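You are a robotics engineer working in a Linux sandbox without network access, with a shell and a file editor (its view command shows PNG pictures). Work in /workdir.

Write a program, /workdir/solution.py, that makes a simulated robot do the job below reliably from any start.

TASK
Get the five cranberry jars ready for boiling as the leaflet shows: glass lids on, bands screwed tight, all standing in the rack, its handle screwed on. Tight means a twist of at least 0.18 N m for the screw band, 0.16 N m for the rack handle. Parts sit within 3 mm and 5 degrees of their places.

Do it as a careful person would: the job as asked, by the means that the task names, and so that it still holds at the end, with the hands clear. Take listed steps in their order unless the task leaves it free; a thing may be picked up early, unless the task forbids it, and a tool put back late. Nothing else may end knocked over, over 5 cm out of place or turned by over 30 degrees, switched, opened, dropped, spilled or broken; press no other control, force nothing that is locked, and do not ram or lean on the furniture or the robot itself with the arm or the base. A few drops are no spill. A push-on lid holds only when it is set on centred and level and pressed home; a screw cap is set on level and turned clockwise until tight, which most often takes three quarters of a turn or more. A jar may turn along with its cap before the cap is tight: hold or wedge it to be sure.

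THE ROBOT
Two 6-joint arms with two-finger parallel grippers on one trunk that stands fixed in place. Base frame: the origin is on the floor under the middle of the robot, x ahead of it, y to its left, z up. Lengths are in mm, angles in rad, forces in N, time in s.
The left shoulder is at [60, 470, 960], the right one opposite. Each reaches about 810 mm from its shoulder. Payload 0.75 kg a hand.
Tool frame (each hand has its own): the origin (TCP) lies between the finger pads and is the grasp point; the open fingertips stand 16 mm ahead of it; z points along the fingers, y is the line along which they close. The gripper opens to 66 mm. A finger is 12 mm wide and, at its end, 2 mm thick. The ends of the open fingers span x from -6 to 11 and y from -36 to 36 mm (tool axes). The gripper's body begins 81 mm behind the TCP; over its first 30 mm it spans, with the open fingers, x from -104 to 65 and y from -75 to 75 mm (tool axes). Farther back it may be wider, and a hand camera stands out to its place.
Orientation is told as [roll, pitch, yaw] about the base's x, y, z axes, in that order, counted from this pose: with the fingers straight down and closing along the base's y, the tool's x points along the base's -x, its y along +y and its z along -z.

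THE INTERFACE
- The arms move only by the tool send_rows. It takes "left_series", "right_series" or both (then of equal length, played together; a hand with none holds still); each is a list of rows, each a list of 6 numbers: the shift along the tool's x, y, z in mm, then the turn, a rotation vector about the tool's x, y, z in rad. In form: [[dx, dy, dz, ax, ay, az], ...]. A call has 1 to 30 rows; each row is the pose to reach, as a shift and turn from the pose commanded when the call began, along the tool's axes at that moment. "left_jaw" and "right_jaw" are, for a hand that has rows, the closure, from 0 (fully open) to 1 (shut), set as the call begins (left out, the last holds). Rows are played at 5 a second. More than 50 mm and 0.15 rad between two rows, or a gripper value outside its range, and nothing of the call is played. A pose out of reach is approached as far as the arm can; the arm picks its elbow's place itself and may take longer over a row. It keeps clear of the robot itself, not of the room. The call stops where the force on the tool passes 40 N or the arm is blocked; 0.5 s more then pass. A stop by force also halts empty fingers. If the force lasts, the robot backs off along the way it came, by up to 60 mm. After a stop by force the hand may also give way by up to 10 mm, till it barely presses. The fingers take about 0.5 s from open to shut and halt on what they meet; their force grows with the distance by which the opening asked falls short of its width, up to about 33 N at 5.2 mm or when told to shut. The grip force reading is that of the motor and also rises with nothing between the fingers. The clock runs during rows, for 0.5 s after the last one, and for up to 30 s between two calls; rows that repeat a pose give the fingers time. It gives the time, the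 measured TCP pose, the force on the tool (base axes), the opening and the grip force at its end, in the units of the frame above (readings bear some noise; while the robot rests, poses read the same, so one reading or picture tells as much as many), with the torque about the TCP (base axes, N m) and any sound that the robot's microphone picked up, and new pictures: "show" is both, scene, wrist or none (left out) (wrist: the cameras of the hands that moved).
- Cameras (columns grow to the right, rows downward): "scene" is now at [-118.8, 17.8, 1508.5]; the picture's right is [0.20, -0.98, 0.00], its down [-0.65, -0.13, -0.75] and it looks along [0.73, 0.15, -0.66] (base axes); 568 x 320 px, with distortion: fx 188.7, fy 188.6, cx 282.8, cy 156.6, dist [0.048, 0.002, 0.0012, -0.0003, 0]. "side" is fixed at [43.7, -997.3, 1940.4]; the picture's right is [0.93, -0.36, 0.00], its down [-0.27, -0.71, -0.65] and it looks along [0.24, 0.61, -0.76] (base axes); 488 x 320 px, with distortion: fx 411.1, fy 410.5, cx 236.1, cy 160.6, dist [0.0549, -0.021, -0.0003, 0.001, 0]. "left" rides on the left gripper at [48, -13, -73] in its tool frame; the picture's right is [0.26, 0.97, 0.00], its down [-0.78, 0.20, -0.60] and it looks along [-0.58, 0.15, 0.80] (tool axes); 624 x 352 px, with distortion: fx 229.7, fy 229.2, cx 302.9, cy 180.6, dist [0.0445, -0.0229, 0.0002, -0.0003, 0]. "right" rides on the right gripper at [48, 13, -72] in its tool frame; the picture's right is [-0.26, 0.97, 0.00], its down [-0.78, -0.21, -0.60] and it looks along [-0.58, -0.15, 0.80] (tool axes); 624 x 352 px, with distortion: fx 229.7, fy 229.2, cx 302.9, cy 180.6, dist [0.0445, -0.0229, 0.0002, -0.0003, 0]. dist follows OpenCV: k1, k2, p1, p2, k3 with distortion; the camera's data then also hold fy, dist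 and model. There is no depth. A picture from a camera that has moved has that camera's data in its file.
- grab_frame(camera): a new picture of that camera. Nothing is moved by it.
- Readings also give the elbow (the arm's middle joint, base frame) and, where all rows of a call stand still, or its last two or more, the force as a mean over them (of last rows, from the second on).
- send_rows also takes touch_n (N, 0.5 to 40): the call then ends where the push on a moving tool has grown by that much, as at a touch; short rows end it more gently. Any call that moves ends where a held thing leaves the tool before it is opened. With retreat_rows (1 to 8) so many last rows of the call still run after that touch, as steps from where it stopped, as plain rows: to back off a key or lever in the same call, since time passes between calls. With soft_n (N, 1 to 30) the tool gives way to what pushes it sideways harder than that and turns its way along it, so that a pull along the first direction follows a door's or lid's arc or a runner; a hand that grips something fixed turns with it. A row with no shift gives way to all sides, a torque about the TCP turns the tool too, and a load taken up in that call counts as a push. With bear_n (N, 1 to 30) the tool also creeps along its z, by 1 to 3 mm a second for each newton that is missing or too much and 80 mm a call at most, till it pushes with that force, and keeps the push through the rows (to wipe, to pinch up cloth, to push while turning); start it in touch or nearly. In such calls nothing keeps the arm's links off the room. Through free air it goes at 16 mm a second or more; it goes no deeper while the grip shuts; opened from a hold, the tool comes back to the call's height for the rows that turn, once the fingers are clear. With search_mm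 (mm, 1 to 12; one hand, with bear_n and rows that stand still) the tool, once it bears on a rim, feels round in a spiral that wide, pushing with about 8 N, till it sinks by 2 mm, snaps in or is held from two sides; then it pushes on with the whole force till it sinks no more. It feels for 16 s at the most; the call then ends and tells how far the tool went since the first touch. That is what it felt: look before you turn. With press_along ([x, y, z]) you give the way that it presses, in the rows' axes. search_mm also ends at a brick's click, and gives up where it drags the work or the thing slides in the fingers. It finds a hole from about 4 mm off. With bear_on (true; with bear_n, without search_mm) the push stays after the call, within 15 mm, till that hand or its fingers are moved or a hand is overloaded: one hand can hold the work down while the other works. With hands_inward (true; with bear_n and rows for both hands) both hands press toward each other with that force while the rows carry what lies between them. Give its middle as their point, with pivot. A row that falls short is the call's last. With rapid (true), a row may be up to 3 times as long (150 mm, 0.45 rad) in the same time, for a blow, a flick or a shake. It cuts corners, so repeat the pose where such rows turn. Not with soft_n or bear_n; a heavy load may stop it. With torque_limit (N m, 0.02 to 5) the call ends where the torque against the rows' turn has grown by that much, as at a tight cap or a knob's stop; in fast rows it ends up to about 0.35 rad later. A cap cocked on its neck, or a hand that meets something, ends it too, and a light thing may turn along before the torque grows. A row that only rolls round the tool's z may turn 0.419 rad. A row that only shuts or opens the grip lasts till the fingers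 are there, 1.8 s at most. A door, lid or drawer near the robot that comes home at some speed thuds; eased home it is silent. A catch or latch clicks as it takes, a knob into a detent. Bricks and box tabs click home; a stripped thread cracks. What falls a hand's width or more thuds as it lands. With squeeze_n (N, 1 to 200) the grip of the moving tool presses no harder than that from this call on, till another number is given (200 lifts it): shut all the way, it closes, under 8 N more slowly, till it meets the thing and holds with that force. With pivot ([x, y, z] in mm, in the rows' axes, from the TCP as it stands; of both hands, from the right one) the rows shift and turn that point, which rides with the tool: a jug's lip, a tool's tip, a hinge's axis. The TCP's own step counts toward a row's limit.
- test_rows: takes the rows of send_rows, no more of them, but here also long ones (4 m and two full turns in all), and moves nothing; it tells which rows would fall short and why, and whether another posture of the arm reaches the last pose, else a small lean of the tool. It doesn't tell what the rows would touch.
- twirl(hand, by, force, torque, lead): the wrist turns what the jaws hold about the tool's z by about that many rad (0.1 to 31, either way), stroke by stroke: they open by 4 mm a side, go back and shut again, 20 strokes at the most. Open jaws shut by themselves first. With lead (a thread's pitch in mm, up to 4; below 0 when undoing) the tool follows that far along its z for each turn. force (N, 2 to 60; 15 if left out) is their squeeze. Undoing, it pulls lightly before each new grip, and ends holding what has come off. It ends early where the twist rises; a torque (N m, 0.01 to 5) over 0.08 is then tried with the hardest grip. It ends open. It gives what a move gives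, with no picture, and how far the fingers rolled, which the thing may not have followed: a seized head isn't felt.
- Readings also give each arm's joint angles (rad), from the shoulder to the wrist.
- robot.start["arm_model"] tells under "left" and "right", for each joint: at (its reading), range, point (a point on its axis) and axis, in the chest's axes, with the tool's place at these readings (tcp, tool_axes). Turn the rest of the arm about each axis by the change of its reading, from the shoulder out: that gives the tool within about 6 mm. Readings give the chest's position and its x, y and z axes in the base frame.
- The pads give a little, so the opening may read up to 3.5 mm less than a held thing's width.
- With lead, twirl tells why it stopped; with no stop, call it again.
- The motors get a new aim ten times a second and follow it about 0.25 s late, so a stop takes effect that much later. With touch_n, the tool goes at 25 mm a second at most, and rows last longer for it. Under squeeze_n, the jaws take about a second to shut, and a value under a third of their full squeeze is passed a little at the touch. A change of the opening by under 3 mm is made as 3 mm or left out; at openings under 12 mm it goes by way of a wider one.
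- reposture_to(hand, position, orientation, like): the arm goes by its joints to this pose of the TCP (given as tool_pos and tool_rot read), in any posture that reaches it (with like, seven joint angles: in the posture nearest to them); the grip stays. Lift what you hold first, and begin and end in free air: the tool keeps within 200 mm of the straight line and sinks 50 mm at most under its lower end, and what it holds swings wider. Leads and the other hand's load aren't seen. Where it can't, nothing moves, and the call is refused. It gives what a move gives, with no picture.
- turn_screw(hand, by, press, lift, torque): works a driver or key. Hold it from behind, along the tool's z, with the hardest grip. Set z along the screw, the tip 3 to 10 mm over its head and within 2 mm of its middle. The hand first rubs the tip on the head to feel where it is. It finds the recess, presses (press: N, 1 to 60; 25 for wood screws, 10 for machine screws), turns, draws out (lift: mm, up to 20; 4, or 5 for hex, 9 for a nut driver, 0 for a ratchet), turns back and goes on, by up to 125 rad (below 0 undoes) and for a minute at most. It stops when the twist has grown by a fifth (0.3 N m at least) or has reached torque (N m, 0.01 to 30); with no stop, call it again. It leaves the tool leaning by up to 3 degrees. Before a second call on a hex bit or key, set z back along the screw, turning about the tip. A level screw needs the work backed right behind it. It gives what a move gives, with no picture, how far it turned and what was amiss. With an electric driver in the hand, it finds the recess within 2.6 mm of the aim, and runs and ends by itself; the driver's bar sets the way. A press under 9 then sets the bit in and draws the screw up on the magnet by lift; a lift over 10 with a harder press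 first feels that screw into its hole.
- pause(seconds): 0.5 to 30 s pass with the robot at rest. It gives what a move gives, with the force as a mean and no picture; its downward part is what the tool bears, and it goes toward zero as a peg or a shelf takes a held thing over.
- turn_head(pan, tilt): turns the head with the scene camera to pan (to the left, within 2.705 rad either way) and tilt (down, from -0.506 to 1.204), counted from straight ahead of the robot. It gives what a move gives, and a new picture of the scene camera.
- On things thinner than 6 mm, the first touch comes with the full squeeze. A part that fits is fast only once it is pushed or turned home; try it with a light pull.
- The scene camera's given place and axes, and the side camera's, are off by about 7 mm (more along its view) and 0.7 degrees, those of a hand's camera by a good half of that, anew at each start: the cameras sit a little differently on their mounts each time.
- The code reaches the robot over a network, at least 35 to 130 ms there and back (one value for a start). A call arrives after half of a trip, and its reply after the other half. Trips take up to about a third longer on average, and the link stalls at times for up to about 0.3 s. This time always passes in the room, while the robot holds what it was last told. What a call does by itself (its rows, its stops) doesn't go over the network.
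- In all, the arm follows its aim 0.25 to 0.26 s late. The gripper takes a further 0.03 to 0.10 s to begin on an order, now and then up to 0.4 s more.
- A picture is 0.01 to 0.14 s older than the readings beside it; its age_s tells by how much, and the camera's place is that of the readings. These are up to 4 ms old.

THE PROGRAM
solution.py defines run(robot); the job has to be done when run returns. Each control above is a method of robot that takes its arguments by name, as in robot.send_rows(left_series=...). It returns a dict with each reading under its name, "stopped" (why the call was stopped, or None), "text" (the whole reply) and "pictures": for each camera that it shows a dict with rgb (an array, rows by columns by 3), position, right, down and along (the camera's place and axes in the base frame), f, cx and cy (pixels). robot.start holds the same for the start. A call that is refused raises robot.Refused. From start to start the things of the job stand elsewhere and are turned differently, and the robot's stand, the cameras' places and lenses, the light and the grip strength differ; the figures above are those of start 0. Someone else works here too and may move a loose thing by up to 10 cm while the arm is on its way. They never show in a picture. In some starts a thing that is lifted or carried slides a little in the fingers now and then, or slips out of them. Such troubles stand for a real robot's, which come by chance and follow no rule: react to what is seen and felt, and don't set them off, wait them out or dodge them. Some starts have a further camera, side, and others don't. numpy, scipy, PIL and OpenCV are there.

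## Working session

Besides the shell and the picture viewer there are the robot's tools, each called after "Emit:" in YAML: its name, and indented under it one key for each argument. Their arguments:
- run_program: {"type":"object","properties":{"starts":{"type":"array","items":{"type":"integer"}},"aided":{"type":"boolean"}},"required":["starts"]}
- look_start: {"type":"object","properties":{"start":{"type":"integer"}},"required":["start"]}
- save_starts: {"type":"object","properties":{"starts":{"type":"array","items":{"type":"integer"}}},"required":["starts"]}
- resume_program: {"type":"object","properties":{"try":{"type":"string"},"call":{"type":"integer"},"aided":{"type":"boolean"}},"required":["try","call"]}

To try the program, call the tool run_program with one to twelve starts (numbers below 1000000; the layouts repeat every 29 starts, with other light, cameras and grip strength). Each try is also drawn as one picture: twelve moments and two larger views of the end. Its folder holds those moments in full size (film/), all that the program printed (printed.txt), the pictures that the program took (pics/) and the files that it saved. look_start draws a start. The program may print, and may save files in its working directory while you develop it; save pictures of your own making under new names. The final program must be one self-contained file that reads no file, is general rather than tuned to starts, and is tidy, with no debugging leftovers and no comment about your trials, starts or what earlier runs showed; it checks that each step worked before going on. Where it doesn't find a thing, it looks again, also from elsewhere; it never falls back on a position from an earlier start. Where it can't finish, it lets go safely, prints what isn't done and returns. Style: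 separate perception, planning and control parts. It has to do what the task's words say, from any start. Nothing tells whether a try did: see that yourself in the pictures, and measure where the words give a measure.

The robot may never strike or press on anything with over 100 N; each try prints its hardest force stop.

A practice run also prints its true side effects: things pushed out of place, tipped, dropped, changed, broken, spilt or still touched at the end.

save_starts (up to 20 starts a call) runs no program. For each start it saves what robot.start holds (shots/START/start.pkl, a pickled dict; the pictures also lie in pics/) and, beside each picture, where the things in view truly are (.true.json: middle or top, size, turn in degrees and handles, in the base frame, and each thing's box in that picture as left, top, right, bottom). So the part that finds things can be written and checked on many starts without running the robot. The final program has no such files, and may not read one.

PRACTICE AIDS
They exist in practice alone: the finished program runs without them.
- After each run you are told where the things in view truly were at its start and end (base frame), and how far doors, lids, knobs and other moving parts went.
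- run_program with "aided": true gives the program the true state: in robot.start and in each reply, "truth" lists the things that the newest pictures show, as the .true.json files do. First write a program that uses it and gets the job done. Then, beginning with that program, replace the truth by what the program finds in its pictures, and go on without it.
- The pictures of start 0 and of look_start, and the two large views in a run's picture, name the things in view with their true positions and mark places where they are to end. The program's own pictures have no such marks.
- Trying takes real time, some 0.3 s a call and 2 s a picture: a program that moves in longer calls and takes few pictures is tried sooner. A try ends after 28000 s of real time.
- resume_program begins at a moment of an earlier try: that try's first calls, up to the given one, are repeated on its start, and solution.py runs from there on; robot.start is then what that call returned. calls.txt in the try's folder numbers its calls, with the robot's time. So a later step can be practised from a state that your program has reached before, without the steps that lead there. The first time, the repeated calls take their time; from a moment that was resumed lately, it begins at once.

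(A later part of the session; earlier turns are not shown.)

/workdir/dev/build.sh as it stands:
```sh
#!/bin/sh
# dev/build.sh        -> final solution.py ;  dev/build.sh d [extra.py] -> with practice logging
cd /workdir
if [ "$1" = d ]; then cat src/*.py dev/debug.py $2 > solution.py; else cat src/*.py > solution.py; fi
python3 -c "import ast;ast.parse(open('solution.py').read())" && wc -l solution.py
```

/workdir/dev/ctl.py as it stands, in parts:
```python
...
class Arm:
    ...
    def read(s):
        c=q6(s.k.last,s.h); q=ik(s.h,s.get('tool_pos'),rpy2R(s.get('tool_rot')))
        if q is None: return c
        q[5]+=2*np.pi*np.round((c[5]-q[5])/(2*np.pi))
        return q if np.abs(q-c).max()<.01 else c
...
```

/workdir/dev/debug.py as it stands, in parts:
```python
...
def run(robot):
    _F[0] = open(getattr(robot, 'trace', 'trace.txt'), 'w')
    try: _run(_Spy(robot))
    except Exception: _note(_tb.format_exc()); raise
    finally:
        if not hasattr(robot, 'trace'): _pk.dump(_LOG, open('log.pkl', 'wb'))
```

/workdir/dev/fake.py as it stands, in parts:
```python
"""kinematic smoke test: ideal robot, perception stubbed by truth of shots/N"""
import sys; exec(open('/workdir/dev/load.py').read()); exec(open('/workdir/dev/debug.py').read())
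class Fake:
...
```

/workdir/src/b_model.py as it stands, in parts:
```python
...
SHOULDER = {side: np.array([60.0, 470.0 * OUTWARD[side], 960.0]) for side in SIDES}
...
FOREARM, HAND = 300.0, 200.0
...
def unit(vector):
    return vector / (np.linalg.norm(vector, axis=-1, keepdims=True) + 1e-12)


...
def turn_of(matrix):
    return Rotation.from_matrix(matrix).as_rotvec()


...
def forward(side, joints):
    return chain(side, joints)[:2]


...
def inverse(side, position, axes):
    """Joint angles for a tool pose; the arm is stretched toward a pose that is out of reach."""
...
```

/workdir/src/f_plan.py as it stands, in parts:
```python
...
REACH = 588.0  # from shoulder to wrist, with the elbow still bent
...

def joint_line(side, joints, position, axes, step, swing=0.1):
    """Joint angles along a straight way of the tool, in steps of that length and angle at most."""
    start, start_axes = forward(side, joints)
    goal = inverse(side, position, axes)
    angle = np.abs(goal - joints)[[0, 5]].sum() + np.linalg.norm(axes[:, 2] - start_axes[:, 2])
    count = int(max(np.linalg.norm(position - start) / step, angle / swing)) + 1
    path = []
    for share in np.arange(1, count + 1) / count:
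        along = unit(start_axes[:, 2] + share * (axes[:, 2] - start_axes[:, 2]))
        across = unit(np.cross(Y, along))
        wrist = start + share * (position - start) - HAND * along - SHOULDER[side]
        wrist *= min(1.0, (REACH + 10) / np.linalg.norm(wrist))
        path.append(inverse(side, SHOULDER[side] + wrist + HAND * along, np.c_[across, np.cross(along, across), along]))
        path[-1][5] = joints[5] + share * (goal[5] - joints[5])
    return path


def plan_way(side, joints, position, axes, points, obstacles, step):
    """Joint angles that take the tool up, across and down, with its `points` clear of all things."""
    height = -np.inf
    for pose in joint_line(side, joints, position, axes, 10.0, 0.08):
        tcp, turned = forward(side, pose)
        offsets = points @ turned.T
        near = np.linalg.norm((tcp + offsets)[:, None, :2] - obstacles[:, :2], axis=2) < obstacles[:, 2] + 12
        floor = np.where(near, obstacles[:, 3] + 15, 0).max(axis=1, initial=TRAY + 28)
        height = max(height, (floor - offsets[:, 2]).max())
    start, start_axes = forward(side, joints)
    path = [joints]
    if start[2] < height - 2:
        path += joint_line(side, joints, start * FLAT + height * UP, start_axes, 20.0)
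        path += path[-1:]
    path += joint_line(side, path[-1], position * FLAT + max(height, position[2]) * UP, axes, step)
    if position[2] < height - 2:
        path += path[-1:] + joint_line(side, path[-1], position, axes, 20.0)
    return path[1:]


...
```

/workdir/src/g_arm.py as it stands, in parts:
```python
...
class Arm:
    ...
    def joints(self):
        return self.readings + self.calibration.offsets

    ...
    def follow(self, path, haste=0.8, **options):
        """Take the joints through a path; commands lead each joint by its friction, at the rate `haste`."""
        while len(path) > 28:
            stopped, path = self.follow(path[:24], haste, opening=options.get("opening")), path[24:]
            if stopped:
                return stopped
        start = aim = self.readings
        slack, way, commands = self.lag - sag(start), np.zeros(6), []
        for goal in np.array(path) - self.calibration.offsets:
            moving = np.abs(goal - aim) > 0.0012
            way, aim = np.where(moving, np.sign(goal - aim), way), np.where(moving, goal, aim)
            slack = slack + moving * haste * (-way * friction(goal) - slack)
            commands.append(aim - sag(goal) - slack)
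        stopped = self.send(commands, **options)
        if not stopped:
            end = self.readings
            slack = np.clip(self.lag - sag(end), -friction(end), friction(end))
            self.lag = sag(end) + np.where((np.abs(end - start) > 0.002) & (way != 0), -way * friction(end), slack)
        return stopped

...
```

Emit:
run_program:
  starts: [1,2,3,22]
  aided: true

```text
start 1: the program crashed; ended at 0 s after 0 calls; force stops 0; side effects: none; picture: runs/016_start1/film.png
truly, at the start (base frame, mm): preserving rack middle [572.0, 94.0, 756.0], turned -94.0 degrees; cranberry jar middle [623.0, 375.0, 785.0], turned -90.0 degrees; glass sealing lid middle [623.0, -89.0, 757.0], turned -90.0 degrees; cranberry jar middle [623.0, 289.0, 785.0], turned -90.0 degrees; glass sealing lid middle [646.0, -251.0, 757.0], turned 96.0 degrees; cranberry jar middle [535.0, 461.0, 785.0], turned -90.0 degrees; glass sealing lid middle [552.0, -249.0, 757.0], turned -126.0 degrees; cranberry jar middle [535.0, 375.0, 785.0], turned -90.0 degrees; glass sealing lid middle [535.0, -89.0, 757.0], turned -90.0 degrees; cranberry jar middle [535.0, 289.0, 785.0], turned -90.0 degrees; glass sealing lid middle [637.0, -173.0, 757.0], turned -180.0 degrees; screw band middle [447.0, 375.0, 761.0], turned -90.0 degrees; screw band middle [455.0, 282.0, 761.0], turned -138.0 degrees; screw band middle [447.0, -89.0, 761.0], turned -90.0 degrees; screw band middle [447.0, -175.0, 761.0], turned -90.0 degrees; screw band middle [447.0, -261.0, 761.0], turned -90.0 degrees
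truly, at the end (base frame, mm): preserving rack middle [572.0, 94.0, 756.0], turned -94.0 degrees; cranberry jar middle [623.0, 375.0, 785.0], turned -90.0 degrees; glass sealing lid middle [623.0, -89.0, 757.0], turned -90.0 degrees; cranberry jar middle [623.0, 289.0, 785.0], turned -90.0 degrees; glass sealing lid middle [646.0, -251.0, 757.0], turned 96.0 degrees; cranberry jar middle [535.0, 461.0, 785.0], turned -90.0 degrees; glass sealing lid middle [552.0, -249.0, 757.0], turned -126.0 degrees; cranberry jar middle [535.0, 375.0, 785.0], turned -90.0 degrees; glass sealing lid middle [535.0, -89.0, 757.0], turned -90.0 degrees; cranberry jar middle [535.0, 289.0, 785.0], turned -90.0 degrees; glass sealing lid middle [637.0, -173.0, 757.0], turned -180.0 degrees; screw band middle [447.0, 375.0, 761.0], turned -90.0 degrees; screw band middle [455.0, 282.0, 761.0], turned -138.0 degrees; screw band middle [447.0, -89.0, 761.0], turned -90.0 degrees; screw band middle [447.0, -175.0, 761.0], turned -90.0 degrees; screw band middle [447.0, -261.0, 761.0], turned -90.0 degrees
Traceback (most recent call last):
  File "solution.py", line 1617, in run
    _F[0] = open(getattr(robot, 'trace', 'trace.txt'), 'w')
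            ~~~~^^^^^^^^^^^^^^^^^^^^^^^^^^^^^^^^^^^^^^^^^^^
TypeError: expected str, bytes or os.PathLike object, not function

start 2: the program crashed; ended at 0 s after 0 calls; force stops 0; side effects: none; picture: runs/016_start2/film.png
truly, at the start (base frame, mm): preserving rack middle [495.0, 70.0, 756.0], turned -89.0 degrees; cranberry jar middle [623.0, 325.0, 785.0], turned -90.0 degrees; glass sealing lid middle [623.0, -139.0, 757.0], turned -90.0 degrees; cranberry jar middle [623.0, 239.0, 785.0], turned -90.0 degrees; glass sealing lid middle [551.0, -325.0, 757.0], turned -93.0 degrees; cranberry jar middle [535.0, 411.0, 785.0], turned -90.0 degrees; glass sealing lid middle [646.0, -297.0, 757.0], turned -47.0 degrees; cranberry jar middle [535.0, 325.0, 785.0], turned -90.0 degrees; glass sealing lid middle [535.0, -139.0, 757.0], turned -90.0 degrees; cranberry jar middle [535.0, 239.0, 785.0], turned -90.0 degrees; glass sealing lid middle [553.0, -251.0, 757.0], turned 42.0 degrees; screw band middle [433.0, 381.0, 761.0], turned -163.0 degrees; screw band middle [447.0, 239.0, 761.0], turned -90.0 degrees; screw band middle [447.0, -139.0, 761.0], turned -90.0 degrees; screw band middle [447.0, -225.0, 761.0], turned -90.0 degrees; screw band middle [447.0, -311.0, 761.0], turned -90.0 degrees
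truly, at the end (base frame, mm): preserving rack middle [495.0, 70.0, 756.0], turned -89.0 degrees; cranberry jar middle [623.0, 325.0, 785.0], turned -90.0 degrees; glass sealing lid middle [623.0, -139.0, 757.0], turned -90.0 degrees; cranberry jar middle [623.0, 239.0, 785.0], turned -90.0 degrees; glass sealing lid middle [551.0, -325.0, 757.0], turned -93.0 degrees; cranberry jar middle [535.0, 411.0, 785.0], turned -90.0 degrees; glass sealing lid middle [646.0, -297.0, 757.0], turned -47.0 degrees; cranberry jar middle [535.0, 325.0, 785.0], turned -90.0 degrees; glass sealing lid middle [535.0, -139.0, 757.0], turned -90.0 degrees; cranberry jar middle [535.0, 239.0, 785.0], turned -90.0 degrees; glass sealing lid middle [553.0, -251.0, 757.0], turned 42.0 degrees; screw band middle [433.0, 381.0, 761.0], turned -163.0 degrees; screw band middle [447.0, 239.0, 761.0], turned -90.0 degrees; screw band middle [447.0, -139.0, 761.0], turned -90.0 degrees; screw band middle [447.0, -225.0, 761.0], turned -90.0 degrees; screw band middle [447.0, -311.0, 761.0], turned -90.0 degrees
Traceback (most recent call last):
  File "solution.py", line 1617, in run
    _F[0] = open(getattr(robot, 'trace', 'trace.txt'), 'w')
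            ~~~~^^^^^^^^^^^^^^^^^^^^^^^^^^^^^^^^^^^^^^^^^^^
TypeError: expected str, bytes or os.PathLike object, not function

start 3: the program crashed; ended at 0 s after 0 calls; force stops 0; side effects: none; picture: runs/016_start3/film.png
truly, at the start (base frame, mm): preserving rack middle [564.0, 114.0, 756.0], turned -89.0 degrees; cranberry jar middle [623.0, 375.0, 785.0], turned -90.0 degrees; glass sealing lid middle [623.0, -89.0, 757.0], turned -90.0 degrees; cranberry jar middle [624.0, 302.0, 785.0], turned -177.0 degrees; glass sealing lid middle [646.0, -163.0, 757.0], turned 32.0 degrees; cranberry jar middle [458.0, 423.0, 785.0], turned 169.0 degrees; glass sealing lid middle [604.0, -269.0, 757.0], turned 81.0 degrees; cranberry jar middle [535.0, 375.0, 785.0], turned -90.0 degrees; glass sealing lid middle [535.0, -89.0, 757.0], turned -90.0 degrees; cranberry jar middle [535.0, 289.0, 785.0], turned -90.0 degrees; glass sealing lid middle [528.0, -225.0, 757.0], turned 72.0 degrees; screw band middle [281.0, 377.0, 755.0], turned -80.0 degrees; screw band middle [447.0, 289.0, 761.0], turned -90.0 degrees; screw band middle [447.0, -89.0, 761.0], turned -90.0 degrees; screw band middle [447.0, -175.0, 761.0], turned -90.0 degrees; screw band middle [447.0, -261.0, 761.0], turned -90.0 degrees
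truly, at the end (base frame, mm): preserving rack middle [564.0, 114.0, 756.0], turned -89.0 degrees; cranberry jar middle [623.0, 375.0, 785.0], turned -90.0 degrees; glass sealing lid middle [623.0, -89.0, 757.0], turned -90.0 degrees; cranberry jar middle [624.0, 302.0, 785.0], turned -177.0 degrees; glass sealing lid middle [646.0, -163.0, 757.0], turned 32.0 degrees; cranberry jar middle [458.0, 423.0, 785.0], turned 169.0 degrees; glass sealing lid middle [604.0, -269.0, 757.0], turned 81.0 degrees; cranberry jar middle [535.0, 375.0, 785.0], turned -90.0 degrees; glass sealing lid middle [535.0, -89.0, 757.0], turned -90.0 degrees; cranberry jar middle [535.0, 289.0, 785.0], turned -90.0 degrees; glass sealing lid middle [528.0, -225.0, 757.0], turned 72.0 degrees; screw band middle [281.0, 377.0, 755.0], turned -80.0 degrees; screw band middle [447.0, 289.0, 761.0], turned -90.0 degrees; screw band middle [447.0, -89.0, 761.0], turned -90.0 degrees; screw band middle [447.0, -175.0, 761.0], turned -90.0 degrees; screw band middle [447.0, -261.0, 761.0], turned -90.0 degrees
Traceback (most recent call last):
  File "solution.py", line 1617, in run
    _F[0] = open(getattr(robot, 'trace', 'trace.txt'), 'w')
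            ~~~~^^^^^^^^^^^^^^^^^^^^^^^^^^^^^^^^^^^^^^^^^^^
TypeError: expected str, bytes or os.PathLike object, not function

start 22: the program crashed; ended at 0 s after 0 calls; force stops 0; side effects: none; picture: runs/016_start22/film.png
truly, at the start (base frame, mm): preserving rack middle [508.0, -6.0, 756.0], turned 5.0 degrees; cranberry jar middle [612.0, 267.0, 785.0], turned -84.0 degrees; glass sealing lid middle [601.0, -203.0, 757.0], turned 102.0 degrees; cranberry jar middle [623.0, 189.0, 785.0], turned -90.0 degrees; glass sealing lid middle [623.0, -275.0, 757.0], turned -90.0 degrees; cranberry jar middle [535.0, 361.0, 785.0], turned -90.0 degrees; glass sealing lid middle [600.0, -353.0, 757.0], turned 92.0 degrees; cranberry jar middle [535.0, 275.0, 785.0], turned -90.0 degrees; glass sealing lid middle [535.0, -189.0, 757.0], turned -90.0 degrees; cranberry jar middle [535.0, 189.0, 785.0], turned -90.0 degrees; glass sealing lid middle [535.0, -275.0, 757.0], turned -90.0 degrees; screw band middle [330.0, 283.0, 755.0], turned 92.0 degrees; screw band middle [447.0, 189.0, 761.0], turned -90.0 degrees; screw band middle [435.0, -197.0, 761.0], turned -14.0 degrees; screw band middle [447.0, -275.0, 761.0], turned -90.0 degrees; screw band middle [469.0, -354.0, 761.0], turned -88.0 degrees
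truly, at the end (base frame, mm): preserving rack middle [508.0, -6.0, 756.0], turned 5.0 degrees; cranberry jar middle [612.0, 267.0, 785.0], turned -84.0 degrees; glass sealing lid middle [601.0, -203.0, 757.0], turned 102.0 degrees; cranberry jar middle [623.0, 189.0, 785.0], turned -90.0 degrees; glass sealing lid middle [623.0, -275.0, 757.0], turned -90.0 degrees; cranberry jar middle [535.0, 361.0, 785.0], turned -90.0 degrees; glass sealing lid middle [600.0, -353.0, 757.0], turned 92.0 degrees; cranberry jar middle [535.0, 275.0, 785.0], turned -90.0 degrees; glass sealing lid middle [535.0, -189.0, 757.0], turned -90.0 degrees; cranberry jar middle [535.0, 189.0, 785.0], turned -90.0 degrees; glass sealing lid middle [535.0, -275.0, 757.0], turned -90.0 degrees; screw band middle [330.0, 283.0, 755.0], turned 92.0 degrees; screw band middle [447.0, 189.0, 761.0], turned -90.0 degrees; screw band middle [435.0, -197.0, 761.0], turned -14.0 degrees; screw band middle [447.0, -275.0, 761.0], turned -90.0 degrees; screw band middle [469.0, -354.0, 761.0], turned -88.0 degrees
Traceback (most recent call last):
  File "solution.py", line 1617, in run
    _F[0] = open(getattr(robot, 'trace', 'trace.txt'), 'w')
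            ~~~~^^^^^^^^^^^^^^^^^^^^^^^^^^^^^^^^^^^^^^^^^^^
TypeError: expected str, bytes or os.PathLike object, not function
```

```bash
cd /workdir; python3 - <<'E'
s=open('dev/debug.py').read()
s=s.replace("open(getattr(robot, 'trace', 'trace.txt'), 'w')","open(type(robot).__dict__.get('trace', 'trace.txt'), 'w')").replace("if not hasattr(robot, 'trace'):","if 'trace' not in type(robot).__dict__:")
open('dev/debug.py','w').write(s)
s=open('src/f_plan.py').read()
a=s.index('def joint_line'); b=s.index('def plan_way')
s=s[:a]+'''def joint_line(side, joints, position, axes, step, swing=0.1):
    """Joint angles along a straight way of the tool, in steps of that length and angle at most."""
    start, start_axes = forward(side, joints)
    roll = inverse(side, position, axes)[5]

    def joints_at(share):
        along = unit(start_axes[:, 2] + share * (axes[:, 2] - start_axes[:, 2]))
        across = unit(np.cross(Y, along))
        wrist = start + share * (position - start) - HAND * along - SHOULDER[side]
        wrist *= min(1.0, (REACH + 10) / np.linalg.norm(wrist))
        arm = inverse(side, SHOULDER[side] + wrist + HAND * along, np.c_[across, np.cross(along, across), along])
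        return np.r_[arm[:5], joints[5] + share * (roll - joints[5])]

    count = int(np.linalg.norm(position - start) / step) + 1
    for _ in range(6):
        path = [joints_at(share) for share in np.arange(1, count + 1) / count]
        frames = [start_axes] + [forward(side, pose)[1] for pose in path]
        widest = max(np.linalg.norm(turn_of(a.T @ b)) for a, b in zip(frames, frames[1:]))
        if widest <= swing:
            break
        count = int(count * widest / swing) + 1
    return path


'''+s[b:]
open('src/f_plan.py','w').write(s)
s=open('src/g_arm.py').read()
s=s.replace("len(path) > 28","len(path) > 25").replace("path[:24]","path[:20]").replace("path[24:]","path[20:]")
open('src/g_arm.py','w').write(s)
E
python3 dev/fake.py 23 12 2>&1 | cut -c1-150; dev/build.sh d
```

```text
23 bbbbbjjjjjlllllr Done: five closed jars stand in the rack, and its handle is on.
   sim 685 s, calls 336, pics 74, cpu 4.1 min clr (12, 0.08) max lean 0.6
12 bbbbbjjjjjlllllr Done: five closed jars stand in the rack, and its handle is on.
   sim 660 s, calls 328, pics 73, cpu 3.9 min clr (10, 0.0) max lean 0.7
1628 solution.py
```

Emit:
run_program:
  starts: [1,2,3,22]
  aided: true

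```text
start 1: the program ran to its end; ended at 1108 s after 675 calls; force stops 1, the hardest at 40 N; side effects: none; picture: runs/017_start1/film.png
truly, at the start (base frame, mm): preserving rack middle [572.0, 94.0, 756.0], turned -94.0 degrees; cranberry jar middle [623.0, 375.0, 785.0], turned -90.0 degrees; glass sealing lid middle [623.0, -89.0, 757.0], turned -90.0 degrees; cranberry jar middle [623.0, 289.0, 785.0], turned -90.0 degrees; glass sealing lid middle [646.0, -251.0, 757.0], turned 96.0 degrees; cranberry jar middle [535.0, 461.0, 785.0], turned -90.0 degrees; glass sealing lid middle [552.0, -249.0, 757.0], turned -126.0 degrees; cranberry jar middle [535.0, 375.0, 785.0], turned -90.0 degrees; glass sealing lid middle [535.0, -89.0, 757.0], turned -90.0 degrees; cranberry jar middle [535.0, 289.0, 785.0], turned -90.0 degrees; glass sealing lid middle [637.0, -173.0, 757.0], turned -180.0 degrees; screw band middle [447.0, 375.0, 761.0], turned -90.0 degrees; screw band middle [455.0, 282.0, 761.0], turned -138.0 degrees; screw band middle [447.0, -89.0, 761.0], turned -90.0 degrees; screw band middle [447.0, -175.0, 761.0], turned -90.0 degrees; screw band middle [447.0, -261.0, 761.0], turned -90.0 degrees
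truly, at the end (base frame, mm): preserving rack middle [302.0, 7.0, 756.0], turned -116.0 degrees; cranberry jar middle [267.0, 69.0, 783.0], turned -149.0 degrees; glass sealing lid middle [324.0, 90.0, 798.0], turned -97.0 degrees; cranberry jar middle [233.0, -5.0, 783.0], turned -125.0 degrees; glass sealing lid middle [268.0, -150.0, 760.0], turned 136.0 degrees; cranberry jar middle [345.0, 65.0, 786.0], turned -144.0 degrees; glass sealing lid middle [243.0, -163.0, 751.0], turned 47.0 degrees; cranberry jar middle [366.0, -24.0, 783.0], turned -68.0 degrees; glass sealing lid middle [366.0, -25.0, 817.0], turned -83.0 degrees; cranberry jar middle [367.0, -187.0, 771.0], turned -35.0 degrees; glass sealing lid middle [233.0, -5.0, 817.0], turned -135.0 degrees; screw band middle [447.0, 375.0, 761.0], turned -90.0 degrees; screw band middle [455.0, 282.0, 761.0], turned -138.0 degrees; screw band middle [450.0, -88.0, 761.0], turned -90.0 degrees; screw band middle [449.0, -174.0, 761.0], turned -90.0 degrees; screw band middle [449.0, -260.0, 761.0], turned -90.0 degrees
Once more, as the jar slipped out of the fingers
Once more, as the lid does not sit right
Once more, as the lid does not sink in
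Once more, as the lid does not sink in
Once more, as the lid does not sink in
Once more, as no loose lid was found
Once more, as no loose lid was found
Once more, as no loose lid was found
Once more, as no loose lid was found
Once more, as no loose lid was found
Stopping, as no loose lid was found
Not done: 2 lids to put on, 5 bands to put on, 5 bands to screw tight, 1 handle to screw on

start 2: the program ran to its end; ended at 883 s after 426 calls; force stops 1, the hardest at 43 N; side effects: none; picture: runs/017_start2/film.png
truly, at the start (base frame, mm): preserving rack middle [495.0, 70.0, 756.0], turned -89.0 degrees; cranberry jar middle [623.0, 325.0, 785.0], turned -90.0 degrees; glass sealing lid middle [623.0, -139.0, 757.0], turned -90.0 degrees; cranberry jar middle [623.0, 239.0, 785.0], turned -90.0 degrees; glass sealing lid middle [551.0, -325.0, 757.0], turned -93.0 degrees; cranberry jar middle [535.0, 411.0, 785.0], turned -90.0 degrees; glass sealing lid middle [646.0, -297.0, 757.0], turned -47.0 degrees; cranberry jar middle [535.0, 325.0, 785.0], turned -90.0 degrees; glass sealing lid middle [535.0, -139.0, 757.0], turned -90.0 degrees; cranberry jar middle [535.0, 239.0, 785.0], turned -90.0 degrees; glass sealing lid middle [553.0, -251.0, 757.0], turned 42.0 degrees; screw band middle [433.0, 381.0, 761.0], turned -163.0 degrees; screw band middle [447.0, 239.0, 761.0], turned -90.0 degrees; screw band middle [447.0, -139.0, 761.0], turned -90.0 degrees; screw band middle [447.0, -225.0, 761.0], turned -90.0 degrees; screw band middle [447.0, -311.0, 761.0], turned -90.0 degrees
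truly, at the end (base frame, mm): preserving rack middle [294.0, 6.0, 756.0], turned -107.0 degrees; cranberry jar middle [361.0, -17.0, 783.0], turned 149.0 degrees; glass sealing lid middle [334.0, -80.0, 790.0], turned -103.0 degrees; cranberry jar middle [251.0, 64.0, 783.0], turned -99.0 degrees; glass sealing lid middle [226.0, -17.0, 817.0], turned -46.0 degrees; cranberry jar middle [335.0, 62.0, 783.0], turned -115.0 degrees; glass sealing lid middle [252.0, 64.0, 817.0], turned 24.0 degrees; cranberry jar middle [301.0, -67.0, 787.0], turned -114.0 degrees; glass sealing lid middle [361.0, -18.0, 817.0], turned -68.0 degrees; cranberry jar middle [227.0, -18.0, 783.0], turned -133.0 degrees; glass sealing lid middle [336.0, 62.0, 817.0], turned 78.0 degrees; screw band middle [251.0, 64.0, 821.0], turned 146.0 degrees; screw band middle [335.0, 62.0, 821.0], turned -122.0 degrees; screw band middle [361.0, -17.0, 821.0], turned -79.0 degrees; screw band middle [336.0, -81.0, 792.0], turned -110.0 degrees; screw band middle [289.0, 12.0, 759.0], turned 62.0 degrees
Once more, as the band does not sit right
Once more, as the band does not sit right
Once more, as the band does not sit right
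Once more, as the band does not sit right
Once more, as no loose band was found
Once more, as no loose band was found
Once more, as no loose band was found
Once more, as no loose band was found
Once more, as no loose band was found
Once more, as no loose band was found
Stopping, as no loose band was found
Not done: 4 bands to put on, 5 bands to screw tight, 1 handle to screw on

start 3: the program ran to its end; ended at 1089 s after 597 calls; force stops 6, the hardest at 43 N; side effects: none; picture: runs/017_start3/film.png
truly, at the start (base frame, mm): preserving rack middle [564.0, 114.0, 756.0], turned -89.0 degrees; cranberry jar middle [623.0, 375.0, 785.0], turned -90.0 degrees; glass sealing lid middle [623.0, -89.0, 757.0], turned -90.0 degrees; cranberry jar middle [624.0, 302.0, 785.0], turned -177.0 degrees; glass sealing lid middle [646.0, -163.0, 757.0], turned 32.0 degrees; cranberry jar middle [458.0, 423.0, 785.0], turned 169.0 degrees; glass sealing lid middle [604.0, -269.0, 757.0], turned 81.0 degrees; cranberry jar middle [535.0, 375.0, 785.0], turned -90.0 degrees; glass sealing lid middle [535.0, -89.0, 757.0], turned -90.0 degrees; cranberry jar middle [535.0, 289.0, 785.0], turned -90.0 degrees; glass sealing lid middle [528.0, -225.0, 757.0], turned 72.0 degrees; screw band middle [281.0, 377.0, 755.0], turned -80.0 degrees; screw band middle [447.0, 289.0, 761.0], turned -90.0 degrees; screw band middle [447.0, -89.0, 761.0], turned -90.0 degrees; screw band middle [447.0, -175.0, 761.0], turned -90.0 degrees; screw band middle [447.0, -261.0, 761.0], turned -90.0 degrees
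truly, at the end (base frame, mm): preserving rack middle [302.0, 5.0, 756.0], turned -107.0 degrees; cranberry jar middle [342.0, 64.0, 783.0], turned -130.0 degrees; glass sealing lid middle [342.0, 64.0, 817.0], turned -51.0 degrees; cranberry jar middle [260.0, 63.0, 783.0], turned 171.0 degrees; glass sealing lid middle [234.0, -17.0, 817.0], turned 68.0 degrees; cranberry jar middle [377.0, -16.0, 787.0], turned 92.0 degrees; glass sealing lid middle [259.0, 63.0, 817.0], turned 130.0 degrees; cranberry jar middle [307.0, -71.0, 787.0], turned -159.0 degrees; glass sealing lid middle [410.0, -31.0, 789.0], turned -113.0 degrees; cranberry jar middle [234.0, -18.0, 783.0], turned -128.0 degrees; glass sealing lid middle [320.0, -103.0, 789.0], turned 29.0 degrees; screw band middle [260.0, 63.0, 821.0], turned -121.0 degrees; screw band middle [342.0, 64.0, 821.0], turned -127.0 degrees; screw band middle [411.0, -31.0, 791.0], turned -110.0 degrees; screw band middle [322.0, -106.0, 791.0], turned -152.0 degrees; screw band middle [304.0, -68.0, 822.0], turned -44.0 degrees
Once more, as the band does not sit right
Once more, as the band does not sink in
Once more, as the band does not sit right
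Once more, as the band does not sink in
Once more, as the band does not sit right
Once more, as the band does not sit right
Once more, as no loose band was found
Once more, as no loose band was found
Once more, as no loose band was found
Once more, as no loose band was found
Once more, as no loose band was found
Stopping, as no loose band was found
Not done: 4 bands to put on, 5 bands to screw tight, 1 handle to screw on

start 22: the program ran to its end; ended at 707 s after 367 calls; force stops 2, the hardest at 45 N; side effects: none; picture: runs/017_start22/film.png
truly, at the start (base frame, mm): preserving rack middle [508.0, -6.0, 756.0], turned 5.0 degrees; cranberry jar middle [612.0, 267.0, 785.0], turned -84.0 degrees; glass sealing lid middle [601.0, -203.0, 757.0], turned 102.0 degrees; cranberry jar middle [623.0, 189.0, 785.0], turned -90.0 degrees; glass sealing lid middle [623.0, -275.0, 757.0], turned -90.0 degrees; cranberry jar middle [535.0, 361.0, 785.0], turned -90.0 degrees; glass sealing lid middle [600.0, -353.0, 757.0], turned 92.0 degrees; cranberry jar middle [535.0, 275.0, 785.0], turned -90.0 degrees; glass sealing lid middle [535.0, -189.0, 757.0], turned -90.0 degrees; cranberry jar middle [535.0, 189.0, 785.0], turned -90.0 degrees; glass sealing lid middle [535.0, -275.0, 757.0], turned -90.0 degrees; screw band middle [330.0, 283.0, 755.0], turned 92.0 degrees; screw band middle [447.0, 189.0, 761.0], turned -90.0 degrees; screw band middle [435.0, -197.0, 761.0], turned -14.0 degrees; screw band middle [447.0, -275.0, 761.0], turned -90.0 degrees; screw band middle [469.0, -354.0, 761.0], turned -88.0 degrees
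truly, at the end (base frame, mm): preserving rack middle [304.0, -1.0, 756.0], turned 9.0 degrees; cranberry jar middle [293.0, 69.0, 783.0], turned -150.0 degrees; glass sealing lid middle [366.0, 31.0, 817.0], turned 117.0 degrees; cranberry jar middle [359.0, -56.0, 787.0], turned -118.0 degrees; glass sealing lid middle [293.0, 70.0, 817.0], turned -31.0 degrees; cranberry jar middle [366.0, 31.0, 783.0], turned -139.0 degrees; glass sealing lid middle [234.0, 11.0, 817.0], turned 147.0 degrees; cranberry jar middle [233.0, 9.0, 783.0], turned -124.0 degrees; glass sealing lid middle [390.0, -73.0, 788.0], turned -114.0 degrees; cranberry jar middle [271.0, -64.0, 783.0], turned -121.0 degrees; glass sealing lid middle [271.0, -63.0, 817.0], turned -52.0 degrees; screw band middle [293.0, 69.0, 821.0], turned 75.0 degrees; screw band middle [366.0, 31.0, 821.0], turned -105.0 degrees; screw band middle [392.0, -75.0, 790.0], turned 42.0 degrees; screw band middle [348.0, -53.0, 820.0], turned -74.0 degrees; screw band middle [271.0, -64.0, 821.0], turned -43.0 degrees
Once more, as the jar slipped out of the fingers
Once more, as the band does not sit right
Once more, as the band does not sit right
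Once more, as the band does not sit right
Once more, as the band does not sit right
Once more, as the band does not sit right
Once more, as no loose band was found
Once more, as no loose band was found
Stopping, as no loose band was found
Not done: 5 bands to put on, 5 bands to screw tight, 1 handle to screw on
```

```bash
cd /workdir && ls runs | tail -20 && wc -l src/*.py
```

```text
014_start48
014_start49
014_start50
014_start51
015_start52
015_start53
015_start54
015_start55
015_start56
015_start57
015_start58
015_start60
016_start1
016_start2
016_start22
016_start3
017_start1
017_start2
017_start22
017_start3
   15 src/a_head.py
  153 src/b_model.py
  294 src/c_see.py
  194 src/d_find.py
   92 src/e_world.py
  218 src/f_plan.py
  175 src/g_arm.py
  423 src/h_job.py
 1564 total
```

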